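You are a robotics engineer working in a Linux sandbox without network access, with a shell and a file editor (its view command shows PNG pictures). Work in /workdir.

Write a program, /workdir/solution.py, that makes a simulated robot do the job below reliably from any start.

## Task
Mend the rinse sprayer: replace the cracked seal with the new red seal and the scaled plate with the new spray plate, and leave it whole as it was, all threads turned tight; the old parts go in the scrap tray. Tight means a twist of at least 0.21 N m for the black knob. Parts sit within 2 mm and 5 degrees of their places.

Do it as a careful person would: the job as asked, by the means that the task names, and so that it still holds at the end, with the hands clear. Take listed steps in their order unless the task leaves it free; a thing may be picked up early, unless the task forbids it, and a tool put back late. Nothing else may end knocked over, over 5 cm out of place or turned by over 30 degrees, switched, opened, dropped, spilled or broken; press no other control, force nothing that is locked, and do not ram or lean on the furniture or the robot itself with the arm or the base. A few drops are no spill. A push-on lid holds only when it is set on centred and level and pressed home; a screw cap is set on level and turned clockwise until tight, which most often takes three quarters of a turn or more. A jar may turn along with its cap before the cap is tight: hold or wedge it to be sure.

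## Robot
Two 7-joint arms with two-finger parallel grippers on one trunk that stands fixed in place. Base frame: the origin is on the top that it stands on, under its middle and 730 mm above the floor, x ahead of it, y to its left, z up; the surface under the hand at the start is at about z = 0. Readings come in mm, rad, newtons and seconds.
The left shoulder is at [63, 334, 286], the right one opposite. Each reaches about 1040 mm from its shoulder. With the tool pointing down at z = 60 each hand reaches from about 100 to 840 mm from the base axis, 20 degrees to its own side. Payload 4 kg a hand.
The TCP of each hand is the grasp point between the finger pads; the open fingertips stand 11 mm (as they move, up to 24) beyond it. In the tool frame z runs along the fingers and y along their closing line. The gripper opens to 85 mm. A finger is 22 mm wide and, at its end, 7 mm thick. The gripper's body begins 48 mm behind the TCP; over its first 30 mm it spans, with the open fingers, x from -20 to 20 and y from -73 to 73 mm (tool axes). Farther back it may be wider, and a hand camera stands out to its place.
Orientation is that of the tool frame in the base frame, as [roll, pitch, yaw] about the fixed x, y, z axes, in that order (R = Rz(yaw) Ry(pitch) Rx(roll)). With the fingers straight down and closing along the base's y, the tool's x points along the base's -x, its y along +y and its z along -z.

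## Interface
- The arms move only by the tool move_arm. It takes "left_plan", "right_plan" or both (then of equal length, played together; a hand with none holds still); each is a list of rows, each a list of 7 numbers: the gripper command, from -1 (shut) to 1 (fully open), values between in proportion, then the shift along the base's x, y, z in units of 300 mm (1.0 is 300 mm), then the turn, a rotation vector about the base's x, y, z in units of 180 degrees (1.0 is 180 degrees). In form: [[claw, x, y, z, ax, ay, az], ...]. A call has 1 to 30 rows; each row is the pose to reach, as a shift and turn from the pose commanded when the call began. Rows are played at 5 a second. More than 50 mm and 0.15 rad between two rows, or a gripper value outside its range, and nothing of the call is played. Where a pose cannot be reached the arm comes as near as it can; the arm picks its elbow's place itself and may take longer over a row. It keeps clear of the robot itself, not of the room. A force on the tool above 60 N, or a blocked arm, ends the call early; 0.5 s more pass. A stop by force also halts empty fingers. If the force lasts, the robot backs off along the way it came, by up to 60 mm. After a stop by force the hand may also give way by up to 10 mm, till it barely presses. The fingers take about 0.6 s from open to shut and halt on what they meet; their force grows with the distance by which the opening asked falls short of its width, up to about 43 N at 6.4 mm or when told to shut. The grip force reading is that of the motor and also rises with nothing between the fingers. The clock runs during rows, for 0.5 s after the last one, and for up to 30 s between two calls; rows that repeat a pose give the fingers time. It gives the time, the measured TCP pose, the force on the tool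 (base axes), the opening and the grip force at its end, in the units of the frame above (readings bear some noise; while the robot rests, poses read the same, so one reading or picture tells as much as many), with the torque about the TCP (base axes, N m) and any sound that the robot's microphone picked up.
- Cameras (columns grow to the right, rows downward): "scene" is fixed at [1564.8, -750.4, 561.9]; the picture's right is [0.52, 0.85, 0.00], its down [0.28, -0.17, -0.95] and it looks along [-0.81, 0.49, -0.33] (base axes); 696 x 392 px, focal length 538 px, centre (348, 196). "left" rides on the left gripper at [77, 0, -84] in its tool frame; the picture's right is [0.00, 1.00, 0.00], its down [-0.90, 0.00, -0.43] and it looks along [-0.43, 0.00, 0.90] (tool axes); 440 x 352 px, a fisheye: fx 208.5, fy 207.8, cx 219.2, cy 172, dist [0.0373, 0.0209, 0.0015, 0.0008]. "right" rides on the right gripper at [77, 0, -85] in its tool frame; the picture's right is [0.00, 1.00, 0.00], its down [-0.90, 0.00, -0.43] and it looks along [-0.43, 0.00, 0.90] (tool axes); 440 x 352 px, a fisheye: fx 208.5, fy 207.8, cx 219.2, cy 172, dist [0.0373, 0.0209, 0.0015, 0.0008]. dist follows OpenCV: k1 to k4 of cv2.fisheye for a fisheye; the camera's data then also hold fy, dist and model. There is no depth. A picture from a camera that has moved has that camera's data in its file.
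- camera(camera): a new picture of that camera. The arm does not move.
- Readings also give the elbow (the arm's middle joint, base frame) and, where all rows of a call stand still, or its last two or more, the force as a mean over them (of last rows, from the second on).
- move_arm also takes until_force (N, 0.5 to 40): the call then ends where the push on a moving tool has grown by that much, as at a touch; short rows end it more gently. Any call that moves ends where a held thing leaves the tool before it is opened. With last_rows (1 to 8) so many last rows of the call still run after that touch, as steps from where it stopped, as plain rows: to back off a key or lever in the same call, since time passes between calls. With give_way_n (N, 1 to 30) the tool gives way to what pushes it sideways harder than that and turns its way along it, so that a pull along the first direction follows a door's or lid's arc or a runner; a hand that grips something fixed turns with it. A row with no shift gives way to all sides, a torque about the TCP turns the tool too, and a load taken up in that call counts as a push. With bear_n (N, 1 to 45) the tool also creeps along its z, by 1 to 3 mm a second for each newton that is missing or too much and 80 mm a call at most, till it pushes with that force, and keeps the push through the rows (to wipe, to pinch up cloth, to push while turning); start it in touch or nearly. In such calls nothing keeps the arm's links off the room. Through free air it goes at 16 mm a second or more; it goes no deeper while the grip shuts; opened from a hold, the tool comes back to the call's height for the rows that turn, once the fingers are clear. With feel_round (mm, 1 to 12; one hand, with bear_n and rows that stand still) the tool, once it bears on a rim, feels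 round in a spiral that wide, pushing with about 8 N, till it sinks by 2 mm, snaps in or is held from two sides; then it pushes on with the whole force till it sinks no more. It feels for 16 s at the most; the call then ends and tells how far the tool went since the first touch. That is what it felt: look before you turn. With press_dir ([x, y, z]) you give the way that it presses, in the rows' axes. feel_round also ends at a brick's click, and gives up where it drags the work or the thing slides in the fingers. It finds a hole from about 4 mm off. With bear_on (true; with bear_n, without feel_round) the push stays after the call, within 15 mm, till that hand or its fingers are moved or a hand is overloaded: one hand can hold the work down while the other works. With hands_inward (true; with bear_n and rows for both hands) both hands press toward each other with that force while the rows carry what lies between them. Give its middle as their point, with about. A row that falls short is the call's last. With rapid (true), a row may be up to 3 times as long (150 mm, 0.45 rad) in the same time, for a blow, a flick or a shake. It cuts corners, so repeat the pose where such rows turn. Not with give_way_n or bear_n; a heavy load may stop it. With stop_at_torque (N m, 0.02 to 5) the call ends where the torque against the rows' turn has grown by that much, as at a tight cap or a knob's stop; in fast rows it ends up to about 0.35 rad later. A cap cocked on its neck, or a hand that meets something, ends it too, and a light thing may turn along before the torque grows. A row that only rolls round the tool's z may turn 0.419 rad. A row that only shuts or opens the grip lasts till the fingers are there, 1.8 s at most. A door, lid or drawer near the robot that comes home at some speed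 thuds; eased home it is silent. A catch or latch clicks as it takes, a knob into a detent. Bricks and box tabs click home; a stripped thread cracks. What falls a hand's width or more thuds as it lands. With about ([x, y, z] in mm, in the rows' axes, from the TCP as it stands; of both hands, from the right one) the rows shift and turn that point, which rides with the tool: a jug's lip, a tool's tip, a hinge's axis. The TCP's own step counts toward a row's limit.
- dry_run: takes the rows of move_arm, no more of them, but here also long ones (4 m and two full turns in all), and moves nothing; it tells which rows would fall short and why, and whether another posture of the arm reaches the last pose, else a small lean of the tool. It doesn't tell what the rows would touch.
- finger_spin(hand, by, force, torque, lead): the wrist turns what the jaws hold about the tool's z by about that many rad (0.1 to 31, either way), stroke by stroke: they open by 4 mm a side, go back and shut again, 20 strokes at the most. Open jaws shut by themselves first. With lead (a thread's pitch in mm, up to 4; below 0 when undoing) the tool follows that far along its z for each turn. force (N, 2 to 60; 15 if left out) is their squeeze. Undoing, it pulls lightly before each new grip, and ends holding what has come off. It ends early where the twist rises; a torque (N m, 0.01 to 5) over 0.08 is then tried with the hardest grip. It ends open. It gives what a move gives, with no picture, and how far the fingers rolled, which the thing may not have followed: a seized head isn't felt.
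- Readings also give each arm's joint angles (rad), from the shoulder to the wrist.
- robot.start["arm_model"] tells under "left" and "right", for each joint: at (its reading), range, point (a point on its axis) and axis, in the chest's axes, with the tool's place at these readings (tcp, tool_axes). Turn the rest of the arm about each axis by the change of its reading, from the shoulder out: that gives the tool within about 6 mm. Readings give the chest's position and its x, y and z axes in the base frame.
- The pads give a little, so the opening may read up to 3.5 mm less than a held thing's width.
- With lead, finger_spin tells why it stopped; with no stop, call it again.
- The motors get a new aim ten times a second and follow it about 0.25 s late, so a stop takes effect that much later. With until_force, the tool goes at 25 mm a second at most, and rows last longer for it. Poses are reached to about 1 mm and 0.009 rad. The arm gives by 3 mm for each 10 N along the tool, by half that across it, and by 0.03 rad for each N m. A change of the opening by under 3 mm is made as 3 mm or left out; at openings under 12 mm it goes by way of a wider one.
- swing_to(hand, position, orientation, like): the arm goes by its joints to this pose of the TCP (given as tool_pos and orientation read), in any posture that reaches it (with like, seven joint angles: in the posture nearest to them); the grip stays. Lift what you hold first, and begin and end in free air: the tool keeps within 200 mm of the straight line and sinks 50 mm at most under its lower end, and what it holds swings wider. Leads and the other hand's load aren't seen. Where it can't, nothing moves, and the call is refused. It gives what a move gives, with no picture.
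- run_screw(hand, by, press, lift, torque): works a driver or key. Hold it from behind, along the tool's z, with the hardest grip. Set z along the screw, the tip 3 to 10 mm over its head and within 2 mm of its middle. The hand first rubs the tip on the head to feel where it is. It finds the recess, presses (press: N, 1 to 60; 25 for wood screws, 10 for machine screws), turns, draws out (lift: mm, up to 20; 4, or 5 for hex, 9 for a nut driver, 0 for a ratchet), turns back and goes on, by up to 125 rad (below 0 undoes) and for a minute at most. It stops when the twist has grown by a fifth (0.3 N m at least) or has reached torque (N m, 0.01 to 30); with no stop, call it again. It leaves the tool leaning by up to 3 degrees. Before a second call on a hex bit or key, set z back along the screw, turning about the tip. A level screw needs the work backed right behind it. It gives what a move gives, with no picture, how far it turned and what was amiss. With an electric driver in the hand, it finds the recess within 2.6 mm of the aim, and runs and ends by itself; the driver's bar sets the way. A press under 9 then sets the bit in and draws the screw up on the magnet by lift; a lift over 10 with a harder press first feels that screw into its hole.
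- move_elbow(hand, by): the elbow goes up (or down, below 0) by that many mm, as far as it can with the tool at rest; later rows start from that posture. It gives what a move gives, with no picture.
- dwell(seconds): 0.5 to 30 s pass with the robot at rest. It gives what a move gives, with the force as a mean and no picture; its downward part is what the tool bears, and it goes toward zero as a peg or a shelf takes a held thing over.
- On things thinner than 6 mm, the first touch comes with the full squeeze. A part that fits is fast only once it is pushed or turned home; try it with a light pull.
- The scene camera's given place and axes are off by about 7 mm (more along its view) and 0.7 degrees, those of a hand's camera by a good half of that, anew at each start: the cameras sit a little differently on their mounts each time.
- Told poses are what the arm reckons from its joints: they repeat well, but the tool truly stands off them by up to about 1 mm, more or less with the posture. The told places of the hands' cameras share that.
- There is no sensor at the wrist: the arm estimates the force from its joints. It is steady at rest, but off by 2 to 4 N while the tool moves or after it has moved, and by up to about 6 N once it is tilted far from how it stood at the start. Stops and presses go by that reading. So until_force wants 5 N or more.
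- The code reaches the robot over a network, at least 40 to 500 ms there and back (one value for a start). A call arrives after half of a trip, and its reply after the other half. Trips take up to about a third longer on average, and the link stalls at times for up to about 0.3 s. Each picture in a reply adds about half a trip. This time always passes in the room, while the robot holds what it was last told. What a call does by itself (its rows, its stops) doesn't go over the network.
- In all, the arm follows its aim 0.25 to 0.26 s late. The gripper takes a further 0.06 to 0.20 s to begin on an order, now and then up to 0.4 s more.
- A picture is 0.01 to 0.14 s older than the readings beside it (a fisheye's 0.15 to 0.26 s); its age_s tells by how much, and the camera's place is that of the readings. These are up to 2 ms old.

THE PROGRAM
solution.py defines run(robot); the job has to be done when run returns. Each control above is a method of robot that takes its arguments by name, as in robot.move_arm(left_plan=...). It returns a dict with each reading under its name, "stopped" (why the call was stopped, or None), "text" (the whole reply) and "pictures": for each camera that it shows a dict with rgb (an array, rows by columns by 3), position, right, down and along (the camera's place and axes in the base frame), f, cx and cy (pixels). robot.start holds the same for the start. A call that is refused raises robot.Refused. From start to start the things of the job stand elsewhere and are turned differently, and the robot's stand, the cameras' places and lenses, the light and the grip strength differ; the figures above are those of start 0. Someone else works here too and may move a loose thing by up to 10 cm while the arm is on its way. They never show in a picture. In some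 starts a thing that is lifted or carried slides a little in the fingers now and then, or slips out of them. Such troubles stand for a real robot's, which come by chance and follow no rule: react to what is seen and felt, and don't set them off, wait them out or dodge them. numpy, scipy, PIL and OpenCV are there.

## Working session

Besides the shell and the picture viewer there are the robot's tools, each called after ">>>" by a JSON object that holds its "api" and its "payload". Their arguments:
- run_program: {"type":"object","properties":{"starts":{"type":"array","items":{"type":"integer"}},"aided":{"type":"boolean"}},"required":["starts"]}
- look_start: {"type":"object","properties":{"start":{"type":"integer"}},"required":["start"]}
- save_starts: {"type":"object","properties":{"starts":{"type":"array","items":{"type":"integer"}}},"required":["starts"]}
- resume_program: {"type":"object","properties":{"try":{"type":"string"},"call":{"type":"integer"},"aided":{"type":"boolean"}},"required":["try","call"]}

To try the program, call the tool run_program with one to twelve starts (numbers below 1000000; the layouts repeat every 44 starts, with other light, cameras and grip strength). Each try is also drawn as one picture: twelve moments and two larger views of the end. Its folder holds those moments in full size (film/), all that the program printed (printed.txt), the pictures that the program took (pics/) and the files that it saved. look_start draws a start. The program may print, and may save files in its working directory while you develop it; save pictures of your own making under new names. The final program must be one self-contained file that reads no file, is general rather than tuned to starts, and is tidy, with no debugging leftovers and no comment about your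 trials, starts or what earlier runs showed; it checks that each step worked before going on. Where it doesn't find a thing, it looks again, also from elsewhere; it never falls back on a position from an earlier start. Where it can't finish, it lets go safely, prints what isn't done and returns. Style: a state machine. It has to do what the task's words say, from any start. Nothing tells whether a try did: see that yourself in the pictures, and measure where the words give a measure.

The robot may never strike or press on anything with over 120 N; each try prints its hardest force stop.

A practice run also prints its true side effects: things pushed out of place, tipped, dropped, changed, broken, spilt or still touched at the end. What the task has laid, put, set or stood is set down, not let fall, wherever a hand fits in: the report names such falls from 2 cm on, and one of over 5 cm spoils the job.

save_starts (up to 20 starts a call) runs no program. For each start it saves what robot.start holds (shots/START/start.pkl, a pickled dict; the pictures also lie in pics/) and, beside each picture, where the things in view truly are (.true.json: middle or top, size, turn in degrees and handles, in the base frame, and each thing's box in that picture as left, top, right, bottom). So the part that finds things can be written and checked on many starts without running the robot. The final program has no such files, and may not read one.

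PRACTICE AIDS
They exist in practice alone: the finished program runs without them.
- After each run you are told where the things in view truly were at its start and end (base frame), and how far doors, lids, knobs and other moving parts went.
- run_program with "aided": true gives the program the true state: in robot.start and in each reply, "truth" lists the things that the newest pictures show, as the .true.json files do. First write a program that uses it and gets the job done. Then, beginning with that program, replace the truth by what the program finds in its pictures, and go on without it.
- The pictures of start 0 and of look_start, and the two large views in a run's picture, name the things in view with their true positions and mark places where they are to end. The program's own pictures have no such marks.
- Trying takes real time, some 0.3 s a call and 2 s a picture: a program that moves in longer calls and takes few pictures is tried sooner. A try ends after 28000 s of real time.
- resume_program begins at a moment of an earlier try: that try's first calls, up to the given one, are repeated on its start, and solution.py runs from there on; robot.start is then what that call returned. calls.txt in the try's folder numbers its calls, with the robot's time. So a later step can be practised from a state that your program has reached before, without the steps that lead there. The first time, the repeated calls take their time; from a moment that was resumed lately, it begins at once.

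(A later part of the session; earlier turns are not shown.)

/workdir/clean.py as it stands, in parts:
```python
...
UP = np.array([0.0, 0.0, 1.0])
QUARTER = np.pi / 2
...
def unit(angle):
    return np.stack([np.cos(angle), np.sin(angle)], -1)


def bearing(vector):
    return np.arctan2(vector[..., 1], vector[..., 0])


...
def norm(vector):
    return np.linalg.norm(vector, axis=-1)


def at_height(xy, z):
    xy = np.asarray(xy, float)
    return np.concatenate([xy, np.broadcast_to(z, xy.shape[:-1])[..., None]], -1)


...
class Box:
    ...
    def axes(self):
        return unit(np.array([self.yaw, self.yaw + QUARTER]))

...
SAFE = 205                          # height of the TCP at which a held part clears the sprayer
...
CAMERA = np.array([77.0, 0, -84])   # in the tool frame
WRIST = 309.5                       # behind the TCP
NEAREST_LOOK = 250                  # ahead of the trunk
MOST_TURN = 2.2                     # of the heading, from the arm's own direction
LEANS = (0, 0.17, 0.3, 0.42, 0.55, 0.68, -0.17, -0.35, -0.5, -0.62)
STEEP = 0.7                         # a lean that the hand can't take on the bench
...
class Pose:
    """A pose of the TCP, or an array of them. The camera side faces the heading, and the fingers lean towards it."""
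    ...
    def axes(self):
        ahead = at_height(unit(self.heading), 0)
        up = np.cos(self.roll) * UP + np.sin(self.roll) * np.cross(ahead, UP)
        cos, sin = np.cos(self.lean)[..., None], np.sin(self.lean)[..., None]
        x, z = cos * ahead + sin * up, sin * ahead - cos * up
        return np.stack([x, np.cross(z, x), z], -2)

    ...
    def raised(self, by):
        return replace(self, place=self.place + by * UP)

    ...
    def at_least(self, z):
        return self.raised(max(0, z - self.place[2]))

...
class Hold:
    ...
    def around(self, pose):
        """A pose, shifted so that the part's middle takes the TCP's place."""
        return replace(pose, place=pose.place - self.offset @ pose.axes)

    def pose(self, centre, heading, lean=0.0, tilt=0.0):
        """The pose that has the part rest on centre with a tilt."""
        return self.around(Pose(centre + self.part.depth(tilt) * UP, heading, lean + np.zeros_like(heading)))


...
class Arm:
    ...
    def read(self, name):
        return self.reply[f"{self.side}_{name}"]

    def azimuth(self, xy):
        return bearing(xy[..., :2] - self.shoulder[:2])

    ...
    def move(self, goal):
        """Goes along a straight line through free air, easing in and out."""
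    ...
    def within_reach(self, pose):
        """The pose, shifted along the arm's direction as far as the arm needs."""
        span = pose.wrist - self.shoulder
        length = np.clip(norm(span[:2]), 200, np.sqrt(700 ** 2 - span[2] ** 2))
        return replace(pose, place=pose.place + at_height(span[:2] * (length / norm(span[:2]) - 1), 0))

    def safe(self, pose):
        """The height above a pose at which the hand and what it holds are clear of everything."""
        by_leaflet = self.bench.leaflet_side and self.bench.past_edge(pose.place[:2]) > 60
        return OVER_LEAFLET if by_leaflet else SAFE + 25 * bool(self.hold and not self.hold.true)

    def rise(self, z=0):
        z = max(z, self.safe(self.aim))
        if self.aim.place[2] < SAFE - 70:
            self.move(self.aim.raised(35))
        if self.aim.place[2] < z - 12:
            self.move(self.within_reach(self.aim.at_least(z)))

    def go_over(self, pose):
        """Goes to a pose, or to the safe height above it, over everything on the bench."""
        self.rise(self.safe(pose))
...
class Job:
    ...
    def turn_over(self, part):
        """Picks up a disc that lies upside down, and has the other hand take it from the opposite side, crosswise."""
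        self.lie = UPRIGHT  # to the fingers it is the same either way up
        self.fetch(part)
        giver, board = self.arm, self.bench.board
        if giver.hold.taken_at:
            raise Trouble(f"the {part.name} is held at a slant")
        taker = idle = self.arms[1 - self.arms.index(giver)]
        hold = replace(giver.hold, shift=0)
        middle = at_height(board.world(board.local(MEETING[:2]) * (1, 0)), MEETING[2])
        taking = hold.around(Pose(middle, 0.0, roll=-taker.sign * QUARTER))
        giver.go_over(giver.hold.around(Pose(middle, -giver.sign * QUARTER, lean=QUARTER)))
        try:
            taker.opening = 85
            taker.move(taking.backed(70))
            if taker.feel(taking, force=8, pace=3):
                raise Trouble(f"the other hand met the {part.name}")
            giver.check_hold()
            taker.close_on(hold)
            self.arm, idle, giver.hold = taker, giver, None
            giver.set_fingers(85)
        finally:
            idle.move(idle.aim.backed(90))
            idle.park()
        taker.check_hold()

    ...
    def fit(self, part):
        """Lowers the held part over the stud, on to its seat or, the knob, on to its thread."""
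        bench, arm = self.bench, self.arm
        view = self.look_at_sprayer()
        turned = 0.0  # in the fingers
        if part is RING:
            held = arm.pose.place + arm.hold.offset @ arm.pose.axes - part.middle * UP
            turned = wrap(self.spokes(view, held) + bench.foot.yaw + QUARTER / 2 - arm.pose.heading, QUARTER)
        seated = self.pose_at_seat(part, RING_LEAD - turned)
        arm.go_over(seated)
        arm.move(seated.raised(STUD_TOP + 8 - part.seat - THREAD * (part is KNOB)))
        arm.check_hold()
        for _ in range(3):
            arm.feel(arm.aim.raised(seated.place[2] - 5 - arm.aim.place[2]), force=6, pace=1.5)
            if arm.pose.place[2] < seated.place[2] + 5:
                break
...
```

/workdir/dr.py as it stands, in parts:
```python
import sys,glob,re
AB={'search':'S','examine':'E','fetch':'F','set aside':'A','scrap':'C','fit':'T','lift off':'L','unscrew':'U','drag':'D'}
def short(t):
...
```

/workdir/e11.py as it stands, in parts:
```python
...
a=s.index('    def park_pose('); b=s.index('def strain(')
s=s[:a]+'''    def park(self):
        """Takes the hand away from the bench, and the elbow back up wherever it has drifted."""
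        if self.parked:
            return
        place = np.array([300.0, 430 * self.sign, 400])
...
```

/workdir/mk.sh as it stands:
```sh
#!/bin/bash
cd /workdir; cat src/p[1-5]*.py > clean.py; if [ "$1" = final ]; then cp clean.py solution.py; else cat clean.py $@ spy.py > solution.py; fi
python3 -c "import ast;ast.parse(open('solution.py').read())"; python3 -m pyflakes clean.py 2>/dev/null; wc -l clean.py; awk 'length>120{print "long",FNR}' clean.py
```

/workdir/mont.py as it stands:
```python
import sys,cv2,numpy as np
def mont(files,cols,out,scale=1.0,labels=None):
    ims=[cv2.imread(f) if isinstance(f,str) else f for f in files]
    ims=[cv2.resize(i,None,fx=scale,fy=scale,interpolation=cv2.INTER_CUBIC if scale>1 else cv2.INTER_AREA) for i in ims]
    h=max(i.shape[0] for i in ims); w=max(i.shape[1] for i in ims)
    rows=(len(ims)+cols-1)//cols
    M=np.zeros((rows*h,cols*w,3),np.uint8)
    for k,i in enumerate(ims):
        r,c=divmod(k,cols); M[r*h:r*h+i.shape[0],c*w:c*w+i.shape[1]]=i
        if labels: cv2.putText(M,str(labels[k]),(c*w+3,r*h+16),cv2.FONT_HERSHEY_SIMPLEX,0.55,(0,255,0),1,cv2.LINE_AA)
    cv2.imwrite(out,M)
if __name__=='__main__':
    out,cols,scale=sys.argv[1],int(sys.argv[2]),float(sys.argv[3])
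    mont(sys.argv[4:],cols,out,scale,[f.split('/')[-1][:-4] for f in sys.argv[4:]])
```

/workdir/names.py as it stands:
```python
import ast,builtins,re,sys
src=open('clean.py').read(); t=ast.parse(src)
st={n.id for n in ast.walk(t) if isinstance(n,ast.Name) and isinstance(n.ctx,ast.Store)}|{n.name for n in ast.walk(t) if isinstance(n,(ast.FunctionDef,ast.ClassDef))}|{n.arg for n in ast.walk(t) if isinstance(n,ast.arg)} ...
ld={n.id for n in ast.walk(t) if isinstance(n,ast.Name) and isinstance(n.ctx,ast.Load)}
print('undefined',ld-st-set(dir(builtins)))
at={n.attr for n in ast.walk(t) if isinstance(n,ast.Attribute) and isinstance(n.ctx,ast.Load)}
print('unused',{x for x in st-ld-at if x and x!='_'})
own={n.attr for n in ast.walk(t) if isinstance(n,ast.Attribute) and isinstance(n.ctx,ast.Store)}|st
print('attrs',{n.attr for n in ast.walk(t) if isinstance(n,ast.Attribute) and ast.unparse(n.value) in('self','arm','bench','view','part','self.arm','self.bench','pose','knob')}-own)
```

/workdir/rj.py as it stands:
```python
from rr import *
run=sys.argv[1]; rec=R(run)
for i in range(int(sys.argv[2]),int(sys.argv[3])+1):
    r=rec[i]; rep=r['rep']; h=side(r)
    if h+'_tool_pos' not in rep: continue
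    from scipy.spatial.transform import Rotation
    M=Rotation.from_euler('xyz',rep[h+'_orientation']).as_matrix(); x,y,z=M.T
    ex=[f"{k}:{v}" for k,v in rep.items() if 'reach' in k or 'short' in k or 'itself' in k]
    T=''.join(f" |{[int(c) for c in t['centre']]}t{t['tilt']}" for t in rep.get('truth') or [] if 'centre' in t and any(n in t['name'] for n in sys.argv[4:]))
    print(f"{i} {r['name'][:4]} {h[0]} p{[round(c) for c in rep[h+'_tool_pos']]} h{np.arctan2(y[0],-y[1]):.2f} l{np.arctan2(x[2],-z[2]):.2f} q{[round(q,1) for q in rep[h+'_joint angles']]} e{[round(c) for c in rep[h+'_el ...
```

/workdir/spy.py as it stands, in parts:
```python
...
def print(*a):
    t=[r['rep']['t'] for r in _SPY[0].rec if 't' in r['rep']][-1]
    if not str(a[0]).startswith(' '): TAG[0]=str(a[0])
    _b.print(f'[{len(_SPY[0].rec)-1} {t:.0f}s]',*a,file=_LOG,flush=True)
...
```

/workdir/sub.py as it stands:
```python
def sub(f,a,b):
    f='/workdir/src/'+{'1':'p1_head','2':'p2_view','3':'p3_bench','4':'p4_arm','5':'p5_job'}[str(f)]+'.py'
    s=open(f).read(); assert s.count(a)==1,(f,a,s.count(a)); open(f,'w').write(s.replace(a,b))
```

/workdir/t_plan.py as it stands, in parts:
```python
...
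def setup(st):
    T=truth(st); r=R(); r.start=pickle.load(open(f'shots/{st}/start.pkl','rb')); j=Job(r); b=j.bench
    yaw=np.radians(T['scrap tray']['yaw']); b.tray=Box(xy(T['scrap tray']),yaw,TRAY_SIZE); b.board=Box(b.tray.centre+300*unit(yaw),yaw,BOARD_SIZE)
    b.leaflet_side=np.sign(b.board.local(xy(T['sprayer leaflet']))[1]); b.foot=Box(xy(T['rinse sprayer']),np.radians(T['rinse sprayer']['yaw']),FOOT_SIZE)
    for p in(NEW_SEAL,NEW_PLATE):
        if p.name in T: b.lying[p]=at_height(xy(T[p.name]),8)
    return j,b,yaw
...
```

```bash
cd /workdir; ls runs/026_start311; sed -n '225,335p' runs/026_start311/calls.txt | cut -c1-210 | head -120
```

```text
calls.txt
film
film.png
pics
printed.txt
solution.py
225 726.1 s camera
226 730.0 s move_arm
227 730.6 s camera
228 734.5 s move_arm
229 735.0 s camera
230 738.1 s move_arm
231 738.6 s camera
232 741.5 s move_arm
233 742.0 s camera
234 747.0 s move_arm
235 747.4 s camera
236 752.2 s move_arm
237 752.7 s camera
238 756.8 s move_arm
239 757.2 s camera
240 759.5 s move_arm
241 759.9 s camera
242 764.3 s move_arm
243 766.6 s move_arm
244 769.3 s move_arm
245 771.4 s move_arm
246 775.2 s move_arm
247 776.9 s move_arm
248 778.4 s move_arm
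249 781.1 s move_arm
250 783.9 s move_arm
251 787.1 s move_arm
252 788.7 s move_arm
253 789.1 s camera
254 791.8 s move_arm
255 793.1 s move_arm
256 794.4 s move_arm
257 795.8 s move_arm
258 797.1 s move_arm
259 798.5 s move_arm
260 801.0 s move_arm
261 801.4 s camera
262 804.1 s move_arm
263 805.4 s move_arm
264 806.8 s move_arm
265 808.1 s move_arm
266 809.4 s move_arm
267 810.7 s move_arm
268 813.3 s move_arm
269 813.7 s camera
270 816.4 s move_arm
271 817.9 s move_arm
272 819.1 s move_arm
273 821.8 s move_arm
274 824.1 s move_arm
275 828.8 s move_arm
276 830.3 s move_arm
277 831.8 s move_arm
278 834.3 s move_arm
279 835.4 s move_arm
280 836.6 s move_arm
281 837.7 s move_arm
282 838.8 s move_arm
283 839.9 s move_arm
284 841.0 s move_arm
285 842.1 s move_arm
286 843.2 s move_arm
287 844.4 s move_arm
288 845.5 s move_arm
289 846.6 s move_arm
290 847.7 s move_arm
291 848.8 s move_arm
292 850.0 s move_arm
293 851.2 s move_arm
294 852.3 s move_arm
295 853.4 s move_arm
296 854.6 s move_arm
297 855.7 s move_arm
298 856.8 s move_arm
299 858.0 s move_arm
300 859.2 s move_arm
301 860.3 s move_arm
302 861.5 s move_arm
303 862.6 s move_arm
304 863.7 s move_arm
305 864.8 s move_arm
306 866.0 s move_arm
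307 867.1 s move_arm
308 868.2 s move_arm
309 869.3 s move_arm
310 870.4 s move_arm
311 871.6 s move_arm
312 872.7 s move_arm
313 873.8 s move_arm
314 875.0 s move_arm
315 876.1 s move_arm
316 877.5 s move_arm
317 878.6 s move_arm
318 879.7 s move_arm
319 880.9 s move_arm
320 882.2 s move_arm
321 883.5 s move_arm
322 884.6 s move_arm
323 885.7 s move_arm
324 886.8 s move_arm
325 888.0 s move_arm
326 892.2 s swing_to
327 896.1 s move_arm
328 898.0 s move_arm
329 898.5 s camera
330 903.4 s move_arm
331 903.8 s camera
332 908.5 s move_arm
333 908.9 s camera
334 911.5 s move_arm
335 911.9 s camera
```

```bash
cd /workdir && ./mk.sh
```

```text
1459 clean.py
```

>>> {"api": "run_program", "payload": {"starts": [311], "aided": true}}

```text
start 311: the program ran to its end; ended at 966 s after 235 calls; force stops 0; side effects: none; picture: runs/027_start311/film.png
truly, at the start (base frame, mm): rinse sprayer middle [519.0, 54.0, 85.0], turned 27.0 degrees; red seal middle [715.0, 94.0, 13.0], turned -7.0 degrees; spray plate middle [440.0, 185.0, 14.0], turned -26.0 degrees; blue guard ring middle [519.0, 54.0, 141.0], turned 27.0 degrees; black knob middle [519.0, 54.0, 152.0], turned 27.0 degrees; cracked seal middle [519.0, 54.0, 118.0], turned 27.0 degrees; scaled plate middle [519.0, 54.0, 129.0], turned 27.0 degrees; scrap tray top [301.0, -113.0, 12.0], turned 45.0 degrees; sprayer leaflet middle [283.0, 298.0, 133.0], turned 44.0 degrees; yellow prep board middle [515.0, 98.0, 4.0], turned 45.0 degrees
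truly, at the end (base frame, mm): rinse sprayer middle [519.0, 54.0, 85.0], turned 27.0 degrees; red seal middle [519.0, 55.0, 118.0], turned 3.0 degrees; spray plate middle [518.0, 55.0, 129.0], turned -36.0 degrees; blue guard ring middle [519.0, 54.0, 141.0], turned 28.0 degrees; black knob middle [519.0, 54.0, 152.0], turned -25.0 degrees; cracked seal middle [335.0, -79.0, 17.0], turned 21.0 degrees; scaled plate middle [310.0, -136.0, 18.0], turned -56.0 degrees; scrap tray top [301.0, -113.0, 12.0], turned 45.0 degrees; sprayer leaflet middle [283.0, 298.0, 133.0], turned 44.0 degrees
truly, parts that move: brown carton front bottom flap turns from 90 (shut) to 0 (open) degrees: 0 at the start, 0 to 0 on the way, 0 at the end
[235 966s] The sprayer is mended.
```

```bash
cd /workdir && cat > solution.py <<'EOF'
def run(robot):
    s=robot.start
    print({k:v for k,v in s.items() if k not in('pictures','arm_model','text','truth') and not k.startswith('left')})
    print([(t['name'],t.get('centre'),t.get('tilt')) for t in s.get('truth') or []])
EOF
python3 - <<'EOF'
import glob
print(sorted(glob.glob('/workdir/runs/026_start311/pics/*.png'))[-30:])
EOF
```

```text
['/workdir/runs/026_start311/pics/224_right.png', '/workdir/runs/026_start311/pics/230_right.png', '/workdir/runs/026_start311/pics/239_right.png', '/workdir/runs/026_start311/pics/241_right.png', '/workdir/runs/026_start311/pics/245_right.png', '/workdir/runs/026_start311/pics/250_right.png', '/workdir/runs/026_start311/pics/252_right.png', '/workdir/runs/026_start311/pics/254_right.png', '/workdir/runs/026_start311/pics/256_right.png', '/workdir/runs/026_start311/pics/258_right.png', '/workdir/runs/026_start311/pics/260_right.png', '/workdir/runs/026_start311/pics/262_right.png', '/workdir/runs/026_start311/pics/264_right.png',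 '/workdir/runs/026_start311/pics/266_right.png', '/workdir/runs/026_start311/pics/269_right.png', '/workdir/runs/026_start311/pics/271_right.png', '/workdir/runs/026_start311/pics/273_right.png', '/workdir/runs/026_start311/pics/285_right.png', '/workdir/runs/026_start311/pics/294_right.png', '/workdir/runs/026_start311/pics/302_right.png', '/workdir/runs/026_start311/pics/364_left.png', '/workdir/runs/026_start311/pics/366_left.png', '/workdir/runs/026_start311/pics/368_left.png', '/workdir/runs/026_start311/pics/370_left.png', '/workdir/runs/026_start311/pics/374_right.png', '/workdir/runs/026_start311/pics/379_right.png', '/workdir/runs/026_start311/pics/384_right.png', '/workdir/runs/026_start311/pics/404_right.png', '/workdir/runs/026_start311/pics/406_right.png', '/workdir/runs/026_start311/pics/408_right.png']
```

>>> {"api": "resume_program", "payload": {"try": "026_start311", "call": 256, "aided": true}}

```text
start 311: the program ran to its end; ended at 795 s after 0 calls; force stops 0; side effects: spray knob is still touched; picture: runs/028_start311/film.png
truly, at the start (base frame, mm): rinse sprayer middle [519.0, 54.0, 85.0], turned 27.0 degrees; red seal middle [715.0, 94.0, 13.0], turned -7.0 degrees; spray plate middle [440.0, 185.0, 14.0], turned -26.0 degrees; blue guard ring middle [519.0, 54.0, 141.0], turned 27.0 degrees; black knob middle [519.0, 54.0, 152.0], turned 27.0 degrees; cracked seal middle [519.0, 54.0, 118.0], turned 27.0 degrees; scaled plate middle [519.0, 54.0, 129.0], turned 27.0 degrees; scrap tray top [301.0, -113.0, 12.0], turned 45.0 degrees; sprayer leaflet middle [283.0, 298.0, 133.0], turned 44.0 degrees; yellow prep board middle [515.0, 98.0, 4.0], turned 45.0 degrees
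truly, at the end (base frame, mm): rinse sprayer middle [519.0, 54.0, 85.0], turned 27.0 degrees; red seal middle [519.0, 55.0, 118.0], turned 2.0 degrees; spray plate middle [518.0, 54.0, 129.0], turned -36.0 degrees; blue guard ring middle [518.0, 53.0, 141.0], turned 25.0 degrees; black knob middle [339.0, 57.0, 211.0], turned 48.0 degrees; cracked seal middle [335.0, -79.0, 17.0], turned 20.0 degrees; scaled plate middle [310.0, -136.0, 18.0], turned -56.0 degrees; scrap tray top [301.0, -113.0, 12.0], turned 45.0 degrees; sprayer leaflet middle [283.0, 298.0, 133.0], turned 44.0 degrees; scrap tray middle [301.0, -113.0, 21.0], turned 45.0 degrees; yellow prep board middle [515.0, 98.0, 4.0], turned 45.0 degrees
truly, parts that move: brown carton front bottom flap turns from 90 (shut) to 0 (open) degrees: 0 at the start, 0 to 0 on the way, 0 at the end
{'stopped': None, 't': 794.4, 'right_tool_pos': [344.8, 66.2, 228.7], 'right_orientation': [3.141, 0.588, 0.948], 'right_wrist_force': [0.8, 0.5, 1.1], 'right_wrist_torque': [-0.06, 0.05, -0.03], 'right_grip_width': 27.5, 'right_gripper_force': 35.7, 'right_joint angles': [0.941, 0.972, -0.016, 0.716, 0.01, 2.042, -0.005], 'right_elbow': [269.1, -52.1, 522.9], 'right hand out of reach, approached as far as the arm can': 'row 2 (row 2: joint 6 at its end (1 is at the shoulder); short by 4.0 mm and 0.035 rad)', "right joints allow a turn about the tool's z of": [3.142, -3.142], 'chest position': [-0.0, -0.1, 285.9], 'chest axes': [[1.0, 0.0, 0.0], [0.0, 1.0, 0.0], [0.0, 0.0, 1.0]]}
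[('rinse sprayer', [519.0, 54.0, 85.0], 0), ('red seal', [519.0, 55.0, 118.0], 0), ('spray plate', [518.0, 54.0, 129.0], 0), ('blue guard ring', [518.0, 53.0, 141.0], 0), ('black knob', [339.0, 57.0, 211.0], 14), ('cracked seal', [335.0, -79.0, 17.0], 0), ('scaled plate', [310.0, -136.0, 18.0], 0), ('scrap tray', None, None), ('sprayer leaflet', [283.0, 298.0, 133.0], 0), ('scrap tray', [301.0, -113.0, 21.0], 0), ('yellow prep board', [515.0, 98.0, 4.0], 0)]
```

```bash
cd /workdir && cat > e12.py <<'EOF'
from sub import sub
sub(4,'''WRIST = 309.5                       # behind the TCP
''','''WRIST = 309.5                       # behind the TCP
UPPER_ARM, FOREARM = 421, 314
MOST_BEND = 1.96                    # of the wrist
''')
sub(4,'''        """The pose, shifted along the arm's direction as far as the arm needs."""
        span = pose.wrist - self.shoulder
        length = np.clip(norm(span[:2]), 200, np.sqrt(700 ** 2 - span[2] ** 2))
        return replace(pose, place=pose.place + at_height(span[:2] * (length / norm(span[:2]) - 1), 0))
''','''        """The pose, shifted along the arm's direction as far as the elbow and the wrist need."""
        span = pose.wrist - self.shoulder
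        way, shifts = unit(bearing(span)), np.arange(-500, 200, 2)
        outs = norm(span[:2]) + shifts
        lengths = np.hypot(outs, span[2]) + 1e-6
        cosines = (FOREARM ** 2 + lengths ** 2 - UPPER_ARM ** 2) / (2 * FOREARM * lengths)
        slopes = np.arctan2(span[2], outs) - np.arccos(np.clip(cosines, -1, 1))
        forearms = at_height(np.cos(slopes)[:, None] * way, np.sin(slopes))
        costs = 1000 * ((outs < 200) | (lengths > 700)) + 400 * (forearms @ pose.axes[2] < np.cos(MOST_BEND))
        return replace(pose, place=pose.place + at_height(shifts[(costs + np.abs(shifts)).argmin()] * way, 0))
''')
sub(4,'''    def rise(self, z=0):
        z = max(z, self.safe(self.aim))
        if self.aim.place[2] < SAFE - 70:
            self.move(self.aim.raised(35))
        if self.aim.place[2] < z - 12:
            self.move(self.within_reach(self.aim.at_least(z)))
''','''    def rise(self, z=0):
        """Goes up to the safe height and, upright, on to a greater one."""
        if self.aim.place[2] < SAFE - 70:
            self.move(self.aim.raised(35))
        if self.aim.place[2] < self.safe(self.aim) - 12:
            self.move(self.within_reach(self.aim.at_least(self.safe(self.aim))))
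        if self.aim.place[2] < z - 12:
            self.move(self.within_reach(Pose(self.aim.place, self.aim.heading).at_least(z)))
''')
sub(4,'''    def azimuth(self, xy):
''','''    def held_middle(self):
        return self.pose.place + self.hold.offset @ self.pose.axes

    def azimuth(self, xy):
''')
sub(5,'''            held = arm.pose.place + arm.hold.offset @ arm.pose.axes - part.middle * UP
''','''            held = arm.held_middle() - part.middle * UP
''')
sub(5,'''        taking = hold.around(Pose(middle, 0.0, roll=-taker.sign * QUARTER))
        giver.go_over(giver.hold.around(Pose(middle, -giver.sign * QUARTER, lean=QUARTER)))
''','''        giver.go_over(Pose(middle, -giver.sign * QUARTER, lean=QUARTER))
        taking = hold.around(Pose(giver.held_middle(), 0.0, roll=-taker.sign * QUARTER))
''')
EOF
python3 e12.py; ./mk.sh h_drop.py; python3 names.py | head -1; cat > t_wr.py <<'EOF'
exec(open('t_plan.py').read().split("if __name__")[0])
j,b,yaw=setup(3); a=j.arms[1]
for p in (Pose(np.array([345.,66,230]),0.95,-0.62),Pose(np.array([345.,66,320]),0.95,-0.62),Pose(np.array([345.,66,400]),0.95,0),Pose(np.array([890.,-200,205]),0.1,0.55),Pose(np.array([890.,-200,400]),0.1,0),Pose(np.array([470.,-210,400]),1.57,1.57),Pose(np.array([470.,200,400]),1.57,1.57),Pose(np.array([200.,-300,205]),0,0),Pose(np.array([700.,-300,230]),2.2,0.68)):
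    print(p.place,a.within_reach(p).place)
EOF
python3 t_wr.py
```

```text
1472 clean.py
undefined set()
[345.  66. 230.] [323.  35. 230.]
[345.  66. 320.] [262. -49. 320.]
[345.  66. 400.] [345.  66. 400.]
[ 890. -200.  205.] [ 886. -201.  205.]
[ 890. -200.  400.] [ 609. -244.  400.]
[ 470. -210.  400.] [ 470. -210.  400.]
[470. 200. 400.] [470. 200. 400.]
[ 200. -300.  205.] [ 257. -288.  205.]
[ 700. -300.  230.] [ 611. -285.  230.]
```

>>> {"api": "run_program", "payload": {"starts": [176,177,179,181,183,186,192,200], "aided": true}}

```text
start 176: the program ran to its end; ended at 1463 s after 874 calls; force stops 0; side effects: spray plate old is still touched; picture: runs/029_start176/film.png
truly, at the start (base frame, mm): rinse sprayer middle [655.0, -242.0, 85.0], turned -11.0 degrees; red seal middle [854.0, -109.0, 13.0], turned 71.0 degrees; spray plate middle [688.0, -120.0, 14.0], turned -89.0 degrees; blue guard ring middle [655.0, -242.0, 141.0], turned -11.0 degrees; black knob middle [655.0, -242.0, 152.0], turned -11.0 degrees; cracked seal middle [655.0, -242.0, 118.0], turned -11.0 degrees; scaled plate middle [655.0, -242.0, 129.0], turned -11.0 degrees; scrap tray top [310.0, -200.0, 12.0], turned 0.0 degrees; sprayer leaflet middle [576.0, 146.0, 133.0], turned 16.0 degrees; yellow prep board middle [610.0, -200.0, 4.0], turned 0.0 degrees; scrap tray middle [310.0, -200.0, 21.0], turned 0.0 degrees
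truly, at the end (base frame, mm): rinse sprayer middle [655.0, -242.0, 85.0], turned -11.0 degrees; red seal middle [854.0, -109.0, 13.0], turned 71.0 degrees; spray plate middle [649.0, -104.0, 14.0], turned -68.0 degrees; blue guard ring middle [481.0, -297.0, 14.0], turned -131.0 degrees; black knob middle [529.0, -129.0, 21.0], turned -99.0 degrees; cracked seal middle [655.0, -242.0, 118.0], turned -11.0 degrees; scaled plate middle [242.0, -235.0, 209.0], turned -5.0 degrees; scrap tray top [165.0, -189.0, 12.0], turned 6.0 degrees; scrap tray middle [165.0, -189.0, 21.0], turned 6.0 degrees; yellow prep board middle [610.0, -200.0, 4.0], turned 0.0 degrees
[874 1463s]  ABORT too many troubles

start 177: the program ran to its end; ended at 1468 s after 612 calls; force stops 0; side effects: none; picture: runs/029_start177/film.png
truly, at the start (base frame, mm): rinse sprayer middle [630.0, 267.0, 85.0], turned -148.0 degrees; red seal middle [588.0, 109.0, 13.0], turned -179.0 degrees; spray plate middle [429.0, 148.0, 14.0], turned 47.0 degrees; blue guard ring middle [630.0, 267.0, 141.0], turned -148.0 degrees; black knob middle [630.0, 267.0, 152.0], turned -148.0 degrees; cracked seal middle [630.0, 267.0, 118.0], turned -148.0 degrees; scaled plate middle [630.0, 267.0, 129.0], turned -148.0 degrees; scrap tray top [890.0, 200.0, 12.0], turned -180.0 degrees; sprayer leaflet middle [525.0, -133.0, 133.0], turned 171.0 degrees
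truly, at the end (base frame, mm): rinse sprayer middle [630.0, 267.0, 85.0], turned -148.0 degrees; red seal middle [588.0, 107.0, 13.0], turned 178.0 degrees; spray plate middle [674.0, 155.0, 14.0], turned -156.0 degrees; blue guard ring middle [361.0, 205.0, 14.0], turned -158.0 degrees; black knob middle [455.0, 301.0, 21.0], turned -151.0 degrees; cracked seal middle [630.0, 267.0, 118.0], turned -148.0 degrees; scaled plate middle [849.0, 181.0, 18.0], turned -111.0 degrees; scrap tray top [891.0, 200.0, 12.0], turned 180.0 degrees; yellow prep board middle [590.0, 200.0, 4.0], turned -180.0 degrees; scrap tray middle [891.0, 200.0, 21.0], turned 180.0 degrees; sprayer leaflet middle [525.0, -133.0, 133.0], turned 171.0 degrees
[612 1468s]  ABORT time

start 179: the program ran to its end; ended at 1455 s after 610 calls; force stops 0; side effects: none; picture: runs/029_start179/film.png
truly, at the start (base frame, mm): rinse sprayer middle [519.0, 54.0, 85.0], turned 27.0 degrees; red seal middle [715.0, 94.0, 13.0], turned -7.0 degrees; spray plate middle [440.0, 185.0, 14.0], turned -26.0 degrees; blue guard ring middle [519.0, 54.0, 141.0], turned 27.0 degrees; black knob middle [519.0, 54.0, 152.0], turned 27.0 degrees; cracked seal middle [519.0, 54.0, 118.0], turned 27.0 degrees; scaled plate middle [519.0, 54.0, 129.0], turned 27.0 degrees; scrap tray top [301.0, -113.0, 12.0], turned 45.0 degrees; sprayer leaflet middle [284.0, 298.0, 133.0], turned 44.0 degrees; scrap tray middle [301.0, -113.0, 21.0], turned 45.0 degrees
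truly, at the end (base frame, mm): rinse sprayer middle [519.0, 54.0, 85.0], turned 27.0 degrees; red seal middle [715.0, 94.0, 13.0], turned -7.0 degrees; spray plate middle [380.0, 20.0, 22.0], turned -133.0 degrees; blue guard ring middle [359.0, 51.0, 14.0], turned 7.0 degrees; black knob middle [615.0, 202.0, 21.0], turned -122.0 degrees; cracked seal middle [519.0, 54.0, 118.0], turned 27.0 degrees; scaled plate middle [308.0, -137.0, 18.0], turned -47.0 degrees; scrap tray top [300.0, -113.0, 12.0], turned 45.0 degrees; scrap tray middle [300.0, -113.0, 21.0], turned 45.0 degrees; yellow prep board middle [515.0, 98.0, 4.0], turned 45.0 degrees; sprayer leaflet middle [284.0, 298.0, 133.0], turned 44.0 degrees
[610 1455s]  ABORT time

start 181: the program ran to its end; ended at 1460 s after 586 calls; force stops 0; side effects: spray plate is still touched; picture: runs/029_start181/film.png
truly, at the start (base frame, mm): rinse sprayer middle [447.0, -2.0, 85.0], turned 94.0 degrees; red seal middle [654.0, 140.0, 13.0], turned -142.0 degrees; spray plate middle [413.0, 132.0, 14.0], turned 51.0 degrees; blue guard ring middle [447.0, -2.0, 141.0], turned 94.0 degrees; black knob middle [447.0, -2.0, 152.0], turned 94.0 degrees; cracked seal middle [447.0, -2.0, 118.0], turned 94.0 degrees; scaled plate middle [447.0, -2.0, 129.0], turned 94.0 degrees; scrap tray top [500.0, -290.0, 12.0], turned 90.0 degrees; scrap tray middle [500.0, -290.0, 21.0], turned 90.0 degrees; sprayer leaflet middle [182.0, 15.0, 133.0], turned 93.0 degrees; yellow prep board middle [500.0, 10.0, 4.0], turned 90.0 degrees
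truly, at the end (base frame, mm): rinse sprayer middle [447.0, -2.0, 85.0], turned 94.0 degrees; red seal middle [654.0, 140.0, 13.0], turned -142.0 degrees; spray plate middle [435.0, 201.0, 187.0], turned 10.0 degrees; blue guard ring middle [602.0, -14.0, 14.0], turned 166.0 degrees; black knob middle [530.0, 154.0, 21.0], turned -107.0 degrees; cracked seal middle [447.0, -3.0, 118.0], turned 94.0 degrees; scaled plate middle [523.0, -301.0, 18.0], turned -145.0 degrees; scrap tray top [500.0, -290.0, 12.0], turned 90.0 degrees; yellow prep board middle [500.0, 10.0, 4.0], turned 90.0 degrees; sprayer leaflet middle [182.0, 15.0, 133.0], turned 93.0 degrees; red tape gun middle [431.0, 305.0, -193.0], turned 180.0 degrees; brown carton right bottom flap middle [525.0, 120.0, -217.0], turned to -0.0 degrees (shut 90.0, open 0.0); brown carton back bottom flap middle [529.0, 85.0, -210.0], turned to 0.0 degrees (shut 90.0, open 0.0)
truly, parts that move: brown carton back bottom flap turns from 90 (shut) to 0 (open) degrees: 0 at the start, 0 to 0 on the way, 0 at the end; brown carton right bottom flap turns from 90 (shut) to 0 (open) degrees: -0 at the start, -0 to -0 on the way, -0 at the end; brown carton left bottom flap turns from 90 (shut) to 0 (open) degrees: 0 at the start, 0 to 0 on the way, 0 at the end; brown carton front bottom flap turns from 90 (shut) to 0 (open) degrees: 0 at the start, 0 to 0 on the way, 0 at the end
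[586 1460s]  ABORT time

start 183: the program ran to its end; ended at 1478 s after 628 calls; force stops 0; side effects: spray guard is still touched; picture: runs/029_start183/film.png
truly, at the start (base frame, mm): rinse sprayer middle [443.0, -41.0, 85.0], turned 62.0 degrees; red seal middle [586.0, -69.0, 13.0], turned -115.0 degrees; spray plate middle [439.0, 112.0, 14.0], turned -48.0 degrees; blue guard ring middle [443.0, -41.0, 141.0], turned 62.0 degrees; black knob middle [443.0, -41.0, 152.0], turned 62.0 degrees; cracked seal middle [443.0, -41.0, 118.0], turned 62.0 degrees; scaled plate middle [443.0, -41.0, 129.0], turned 62.0 degrees; scrap tray top [492.0, -380.0, 12.0], turned 90.0 degrees; sprayer leaflet middle [180.0, -22.0, 133.0], turned 90.0 degrees; scrap tray middle [492.0, -380.0, 21.0], turned 90.0 degrees; yellow prep board middle [494.0, -80.0, 4.0], turned 90.0 degrees
truly, at the end (base frame, mm): rinse sprayer middle [443.0, -41.0, 85.0], turned 62.0 degrees; red seal middle [586.0, -69.0, 13.0], turned -115.0 degrees; spray plate middle [475.0, 137.0, 14.0], turned 139.0 degrees; blue guard ring middle [399.0, 59.0, 211.0], turned 18.0 degrees; black knob middle [577.0, 61.0, 22.0], turned -78.0 degrees; cracked seal middle [444.0, -41.0, 118.0], turned 63.0 degrees; scaled plate middle [516.0, -368.0, 18.0], turned 175.0 degrees; scrap tray top [492.0, -381.0, 12.0], turned 90.0 degrees; sprayer leaflet middle [180.0, -22.0, 133.0], turned 90.0 degrees; yellow prep board middle [494.0, -80.0, 4.0], turned 90.0 degrees; scrap tray middle [492.0, -381.0, 21.0], turned 90.0 degrees
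[628 1478s]  ABORT time

start 186: the program ran to its end; ended at 1458 s after 541 calls; force stops 0; side effects: spray knob is still touched; picture: runs/029_start186/film.png
truly, at the start (base frame, mm): rinse sprayer middle [570.0, 240.0, 85.0], turned -153.0 degrees; red seal middle [392.0, 97.0, 13.0], turned -46.0 degrees; spray plate middle [401.0, 277.0, 14.0], turned 41.0 degrees; blue guard ring middle [570.0, 240.0, 141.0], turned -153.0 degrees; black knob middle [570.0, 240.0, 152.0], turned -153.0 degrees; cracked seal middle [570.0, 240.0, 118.0], turned -153.0 degrees; scaled plate middle [570.0, 240.0, 129.0], turned -153.0 degrees; scrap tray top [890.0, 200.0, 12.0], turned -180.0 degrees; sprayer leaflet middle [534.0, -138.0, 133.0], turned -173.0 degrees; yellow prep board middle [590.0, 200.0, 4.0], turned -180.0 degrees
truly, at the end (base frame, mm): rinse sprayer middle [570.0, 240.0, 85.0], turned -153.0 degrees; red seal middle [392.0, 97.0, 13.0], turned -46.0 degrees; spray plate middle [399.0, 321.0, 14.0], turned -70.0 degrees; blue guard ring middle [399.0, 201.0, 14.0], turned -76.0 degrees; black knob middle [611.0, 107.0, 213.0], turned -106.0 degrees; cracked seal middle [570.0, 240.0, 118.0], turned -153.0 degrees; scaled plate middle [845.0, 184.0, 18.0], turned 91.0 degrees; scrap tray top [891.0, 200.0, 12.0], turned 180.0 degrees; yellow prep board middle [590.0, 200.0, 4.0], turned -180.0 degrees; sprayer leaflet middle [534.0, -138.0, 133.0], turned -173.0 degrees; scrap tray middle [891.0, 200.0, 21.0], turned 180.0 degrees
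truly, parts that move: brown carton back bottom flap turns from 90 (shut) to 0 (open) degrees: 0 at the start, 0 to 0 on the way, 0 at the end; brown carton right bottom flap turns from 90 (shut) to 0 (open) degrees: -0 at the start, -0 to -0 on the way, -0 at the end; brown carton front bottom flap turns from 90 (shut) to 0 (open) degrees: 0 at the start, 0 to 0 on the way, 0 at the end; brown carton left bottom flap turns from 90 (shut) to 0 (open) degrees: 0 at the start, 0 to 0 on the way, 0 at the end
[541 1457s]  ABORT time

start 192: the program ran to its end; ended at 1471 s after 543 calls; force stops 0; side effects: none; picture: runs/029_start192/film.png
truly, at the start (base frame, mm): rinse sprayer middle [659.0, 173.0, 85.0], turned 147.0 degrees; red seal middle [309.0, 146.0, 13.0], turned -99.0 degrees; spray plate middle [434.0, 134.0, 14.0], turned 115.0 degrees; blue guard ring middle [659.0, 173.0, 141.0], turned 147.0 degrees; black knob middle [659.0, 173.0, 152.0], turned 147.0 degrees; cracked seal middle [659.0, 173.0, 118.0], turned 147.0 degrees; scaled plate middle [659.0, 173.0, 129.0], turned 147.0 degrees; scrap tray top [883.0, 192.0, 12.0], turned 180.0 degrees; sprayer leaflet middle [556.0, -138.0, 133.0], turned -176.0 degrees; yellow prep board middle [583.0, 194.0, 4.0], turned 180.0 degrees
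truly, at the end (base frame, mm): rinse sprayer middle [659.0, 173.0, 85.0], turned 147.0 degrees; red seal middle [309.0, 146.0, 13.0], turned -99.0 degrees; spray plate middle [496.0, 298.0, 14.0], turned 88.0 degrees; blue guard ring middle [416.0, 273.0, 14.0], turned -54.0 degrees; black knob middle [560.0, 295.0, 21.0], turned -129.0 degrees; cracked seal middle [659.0, 173.0, 118.0], turned 147.0 degrees; scaled plate middle [839.0, 176.0, 18.0], turned 1.0 degrees; scrap tray top [883.0, 192.0, 12.0], turned 180.0 degrees; yellow prep board middle [583.0, 194.0, 4.0], turned 180.0 degrees; scrap tray middle [883.0, 192.0, 21.0], turned 180.0 degrees; sprayer leaflet middle [556.0, -138.0, 133.0], turned -176.0 degrees
truly, parts that move: brown carton front bottom flap turns from 90 (shut) to 0 (open) degrees: 0 at the start, 0 to 0 on the way, 0 at the end; brown carton left bottom flap turns from 90 (shut) to 0 (open) degrees: 0 at the start, 0 to 0 on the way, 0 at the end
[543 1471s]  ABORT time

start 200: the program ran to its end; ended at 1451 s after 639 calls; force stops 0; side effects: spray knob on the floor; spray guard is still touched; picture: runs/029_start200/film.png
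truly, at the start (base frame, mm): rinse sprayer middle [598.0, -157.0, 85.0], turned 3.0 degrees; red seal middle [824.0, -251.0, 13.0], turned 36.0 degrees; spray plate middle [772.0, -349.0, 14.0], turned -160.0 degrees; blue guard ring middle [598.0, -157.0, 141.0], turned 3.0 degrees; black knob middle [598.0, -157.0, 152.0], turned 3.0 degrees; cracked seal middle [598.0, -157.0, 118.0], turned 3.0 degrees; scaled plate middle [598.0, -157.0, 129.0], turned 3.0 degrees; scrap tray top [333.0, -197.0, 12.0], turned 0.0 degrees; sprayer leaflet middle [609.0, 138.0, 133.0], turned 13.0 degrees
truly, at the end (base frame, mm): rinse sprayer middle [598.0, -157.0, 85.0], turned 3.0 degrees; red seal middle [824.0, -251.0, 13.0], turned 36.0 degrees; spray plate middle [464.0, -96.0, 14.0], turned 0.0 degrees; blue guard ring middle [487.0, -288.0, 182.0], turned 140.0 degrees; cracked seal middle [598.0, -157.0, 118.0], turned 3.0 degrees; scaled plate middle [322.0, -174.0, 18.0], turned -34.0 degrees; scrap tray top [333.0, -199.0, 12.0], turned -1.0 degrees; scrap tray middle [333.0, -199.0, 21.0], turned -1.0 degrees; yellow prep board middle [633.0, -197.0, 4.0], turned 0.0 degrees; brown carton left bottom flap middle [480.0, -225.0, -213.0], turned to 0.0 degrees (shut 90.0, open 0.0); brown carton front bottom flap middle [515.0, -229.0, -220.0], turned to 0.0 degrees (shut 90.0, open 0.0); sprayer leaflet middle [609.0, 138.0, 133.0], turned 13.0 degrees
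truly, parts that move: brown carton left bottom flap turns from 90 (shut) to 0 (open) degrees: 0 at the start, 0 to 0 on the way, 0 at the end; brown carton front bottom flap turns from 90 (shut) to 0 (open) degrees: 0 at the start, 0 to 0 on the way, 0 at the end; brown carton back bottom flap turns from 90 (shut) to 0 (open) degrees: 0 at the start, 0 to 0 on the way, 0 at the end; brown carton right bottom flap turns from 90 (shut) to 0 (open) degrees: -0 at the start, -0 to -0 on the way, -0 at the end
[639 1450s]  ABORT time
```

```bash
cd /workdir; sed -i "s/'drag':'D'}/'drag':'D','turn over':'O'}/" dr.py; python3 dr.py 029 | cut -c1-520
```

```text
176@303 scal tray [369,-165,28] t26: S E308 F C!UNSEEN C!UNSEEN C!UNSEEN C!UNSEEN C!UNSEEN C!UNSEEN C!UNSEEN C!UNSEEN C!UNSEEN C!UNSEEN C!UNSEEN C!UNSEEN C!UNSEEN C!UNSEEN C!UNSEEN C!UNSEEN C!UNSEEN C!UNSEEN C!UNSEEN C!UNSEEN C!UNSEEN C!UNSEEN C!UNSEEN C!UNSEEN C!UNSEEN C!UNSEEN C!UNSEEN C!UNSEEN C!UNSEEN C!UNSEEN C!UNSEEN C!UNSEEN C!UNSEEN C!UNSEEN C!UNSEEN C!UNSEEN C!UNSEEN C!UNSEEN C!UNSEEN C!UNSEEN C!UNSEEN C!UNSEEN C!UNSEEN C!UNSEEN C!UNSEEN C!UNSEEN  ABORT too many troubles => unfinished
   ok: knob any t0/7, spra foot t24/7, ring stud t0/7
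177@591 spra any [674,155,14] t180: S E596  ABORT time => unfinished
   ok: spra any t0/7, ring any t41/7, (208 slip), (259 RESULT ok blue guard ring n=14), knob any t180/10, scal tray t0/4, ring any t46/7, knob foot t0/7
179@572 spra any [376,20,22] t20: S E579 F!NOCLOSE E594 D  ABORT time => unfinished
   ok: spra any t0/7, knob foot t0/7, ring any t0/4, (291 slip), (349 RESULT ok blue guard ring n=11), scal tray t44/7, ring any t45/10
   ok: (84 NOTBETW), (94 NOTBETW), knob foot t90/10, spra any t0/7, ring stud t180/10, scal tray t0/4, ring foot t0/7
183@459 knob foot [419,114,21] t180: S E468 F A E491 F A E516 F A E541 F A E566 F A => BAD [577, 61, 22] tilt 90
183@607 ring stud [400,60,22] t163: S E614 F  ABORT time => unfinished
   ok: (52 slip), spra any t30/7, knob any t61/7, ring any t32/7, (342 slip), (370 RESULT ok blue guard ring n=11), scal tray t180/7
186@495 knob foot [717,216,22] t90: S E500 F A E523 F  ABORT time => unfinished
   ok: spra any t28/7, ring any t0/4, knob any t82/16, scal tray t180/4, spra any t0/7
192@525 spra any [496,298,14] t0: S E530  ABORT time => unfinished
   ok: ring stud t164/13, (214 slip), (242 slip), spra foot t28/7, knob foot t180/13, scal tray t0/4
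200@475 knob any [1411,-227,-349] t90: S E492!NOFIT S E504!NOFIT S!NOTFOUND S E532!NOFIT S E558!NOFIT S E570!NOFIT S!NOTFOUND S E598!NOFIT S E622!NOFIT => BAD [2514, 464, -717] tilt 59
   ok: spra any t180/10, knob foot t180/10, ring any t153/10, scal tray t180/4
```

```bash
cd /workdir && python3 rr.py 029_start176 316 330 "scaled" tray | cut -c1-200; python3 rj.py 029_start176 316 326 | cut -c1-120; python3 rr.py pics 3 029_start176:312,316,330; python3 rj.py 029_start183 475 592 knob | grep -A1 -B1 -E " w(2[4-9]|3[01]) .*t[0-9]+ [0-9]+ \(" | cut -c1-130 | head -30
```

```text
316 camera |plat[369,-165,28] y-33.0 t26 |tray[310,-200,21] y0.0 t0
317 move_a r n19 t816 p[368,-164.6,204.5] F[-0.4,-0.8,2.2] w64.0 g0.1  |plat[369,-165,28] y-33.0 t26 |tray[310,-200,21] y0.0 t0
318 move_a r n6 t818 p[368.5,-164.2,80.2] F[-1.6,0.7,2.2] w64.0 g0.2  |plat[369,-165,28] y-33.0 t26 |tray[310,-200,21] y0.0 t0
319 move_a r n15 until=7 t821 p[368.2,-164,45.5] F[-0.8,-0.6,1.5] w64.0 g0.0  |plat[369,-165,28] y-33.0 t26 |tray[310,-200,21] y0.0 t0
320 move_a r n2 t827 p[368,-163.9,46] F[-0.8,-1.7,-0.1] w53.2 g44.6  |plat[369,-165,28] y-31.0 t26 |tray[312,-204,21] y2.0 t0
321 move_a r n3 t828 p[368.1,-164.4,80.1] F[-0.5,-0.3,-1.6] w53.2 g44.3  |plat[369,-166,62] y-31.0 t26 |tray[313,-205,53] y2.0 t1
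322 move_a r n9 t831 p[367.7,-164.1,230] F[-0.6,0,-1.7] w53.2 g44.8  |plat[368,-166,212] y-30.0 t26 |tray[313,-205,203] y2.0 t1
323 move_a r n9 t833 p[241.4,-235.3,230] F[-0.3,-1,-1.5] w53.2 g44.5  |plat[242,-236,212] y-5.0 t25 |tray[208,-296,204] y28.0 t1
324 camera |plat[242,-236,212] y-5.0 t25 |tray[208,-296,204] y28.0 t1
325 move_a r n3 t834 p[241.6,-235.2,230.1] F[-0.8,-1,-1.6] w53.2 g44.5  |plat[243,-236,212] y-5.0 t26 |tray[209,-296,204] y28.0 t1
326 camera |plat[243,-236,212] y-5.0 t26 |tray[209,-296,204] y28.0 t1
327 move_a r n10 t837 p[287.6,-273.2,299.9] F[-0.7,-0.8,-0.8] w53.2 g45.1  |plat[289,-273,282] y41.0 t26 |tray[308,-339,273] y74.0 t1
328 camera |plat[289,-273,282] y41.0 t26 |tray[308,-339,273] y74.0 t1
329 move_a r n10 t840 p[242,-235.3,230] F[-0.5,-0.3,-1.1] w53.2 g45.0  |plat[243,-236,212] y-5.0 t26 |tray[209,-296,203] y28.0 t1
330 camera |plat[243,-236,212] y-5.0 t26 |tray[209,-296,203] y28.0 t1
317 move r p[368,-165,204] h0.05 l-0.00 q[0.6,0.2,0.1,2.0,-0.0,1.0,-0.4] e[140,-281,696] w64  
318 move r p[368,-164,80] h0.04 l0.00 q[0.6,0.5,0.1,2.1,-0.1,0.5,-0.3] e[222,-229,661] w64  
319 move r p[368,-164,46] h0.04 l0.00 q[0.6,0.6,0.1,2.2,-0.1,0.4,-0.3] e[251,-215,643] w64  
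320 move r p[368,-164,46] h0.04 l0.00 q[0.6,0.6,0.1,2.2,-0.1,0.4,-0.3] e[250,-214,643] w53  
321 move r p[368,-164,80] h0.04 l0.00 q[0.6,0.5,0.1,2.1,-0.1,0.5,-0.3] e[222,-229,661] w53  
322 move r p[368,-164,230] h0.04 l0.01 q[0.6,0.2,0.2,1.9,-0.0,1.0,-0.4] e[126,-288,699] w53  
323 move r p[241,-235,230] h0.48 l-0.01 q[0.6,-0.2,0.1,2.3,0.0,1.0,-0.0] e[11,-372,702] w53  
325 move r p[242,-235,230] h0.48 l0.00 q[0.6,-0.2,0.1,2.3,0.0,1.0,-0.0] e[9,-373,701] w53  
489 move l p[555,74,52] h-0.48 l0.68 q[0.6,0.7,0.2,2.2,0.2,-0.4,-0.3] e[298,171,594] w28 |[567,68,40]t105  
490 move l p[556,74,36] h-0.48 l0.68 q[0.6,0.8,0.2,2.2,0.2,-0.5,-0.3] e[308,162,582] w28 |[566,68,25]t105 17 (left hand): the forc
491 move l p[556,73,36] h-0.47 l0.68 q[0.6,0.8,0.2,2.1,0.2,-0.5,-0.3] e[306,160,582] w44 |[560,65,22]t90  
--
514 move l p[557,72,57] h-0.47 l0.67 q[0.6,0.7,0.1,2.1,0.1,-0.4,-0.2] e[300,186,600] w28 |[565,68,38]t31  
515 move l p[558,72,41] h-0.47 l0.67 q[0.6,0.8,0.1,2.1,0.1,-0.4,-0.2] e[311,178,588] w28 |[565,68,23]t31 18 (left hand): the force
516 move l p[557,72,41] h-0.47 l0.68 q[0.6,0.8,0.1,2.1,0.1,-0.5,-0.2] e[313,180,587] w44 |[578,62,22]t90  
--
539 move l p[557,72,57] h-0.48 l0.68 q[0.6,0.7,0.1,2.1,0.1,-0.4,-0.2] e[301,187,600] w28 |[565,68,39]t30  
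540 move l p[556,72,40] h-0.48 l0.68 q[0.6,0.8,0.1,2.1,0.1,-0.5,-0.2] e[312,180,587] w28 |[565,68,23]t30 18 (left hand): the force
541 move l p[556,72,40] h-0.48 l0.68 q[0.6,0.8,0.1,2.1,0.1,-0.5,-0.2] e[312,179,587] w44 |[577,61,22]t90  
--
564 move l p[556,72,57] h-0.48 l0.68 q[0.6,0.7,0.1,2.1,0.2,-0.4,-0.2] e[299,184,600] w28 |[565,68,39]t26  
565 move l p[557,72,40] h-0.48 l0.68 q[0.6,0.8,0.1,2.1,0.2,-0.5,-0.2] e[311,176,586] w28 |[566,67,23]t26 19 (left hand): the force
566 move l p[557,72,40] h-0.48 l0.68 q[0.6,0.8,0.1,2.1,0.2,-0.5,-0.2] e[311,176,586] w44 |[579,60,22]t90  
--
589 move l p[557,73,57] h-0.48 l0.68 q[0.6,0.7,0.1,2.1,0.2,-0.4,-0.2] e[299,185,600] w28 |[565,69,39]t30  
590 move l p[557,72,40] h-0.48 l0.68 q[0.6,0.8,0.1,2.1,0.2,-0.5,-0.2] e[311,176,587] w28 |[565,68,23]t30 17 (left hand): the force
591 move l p[557,72,40] h-0.48 l0.68 q[0.6,0.8,0.1,2.1,0.2,-0.5,-0.2] e[311,176,587] w44 |[577,61,22]t90  
```

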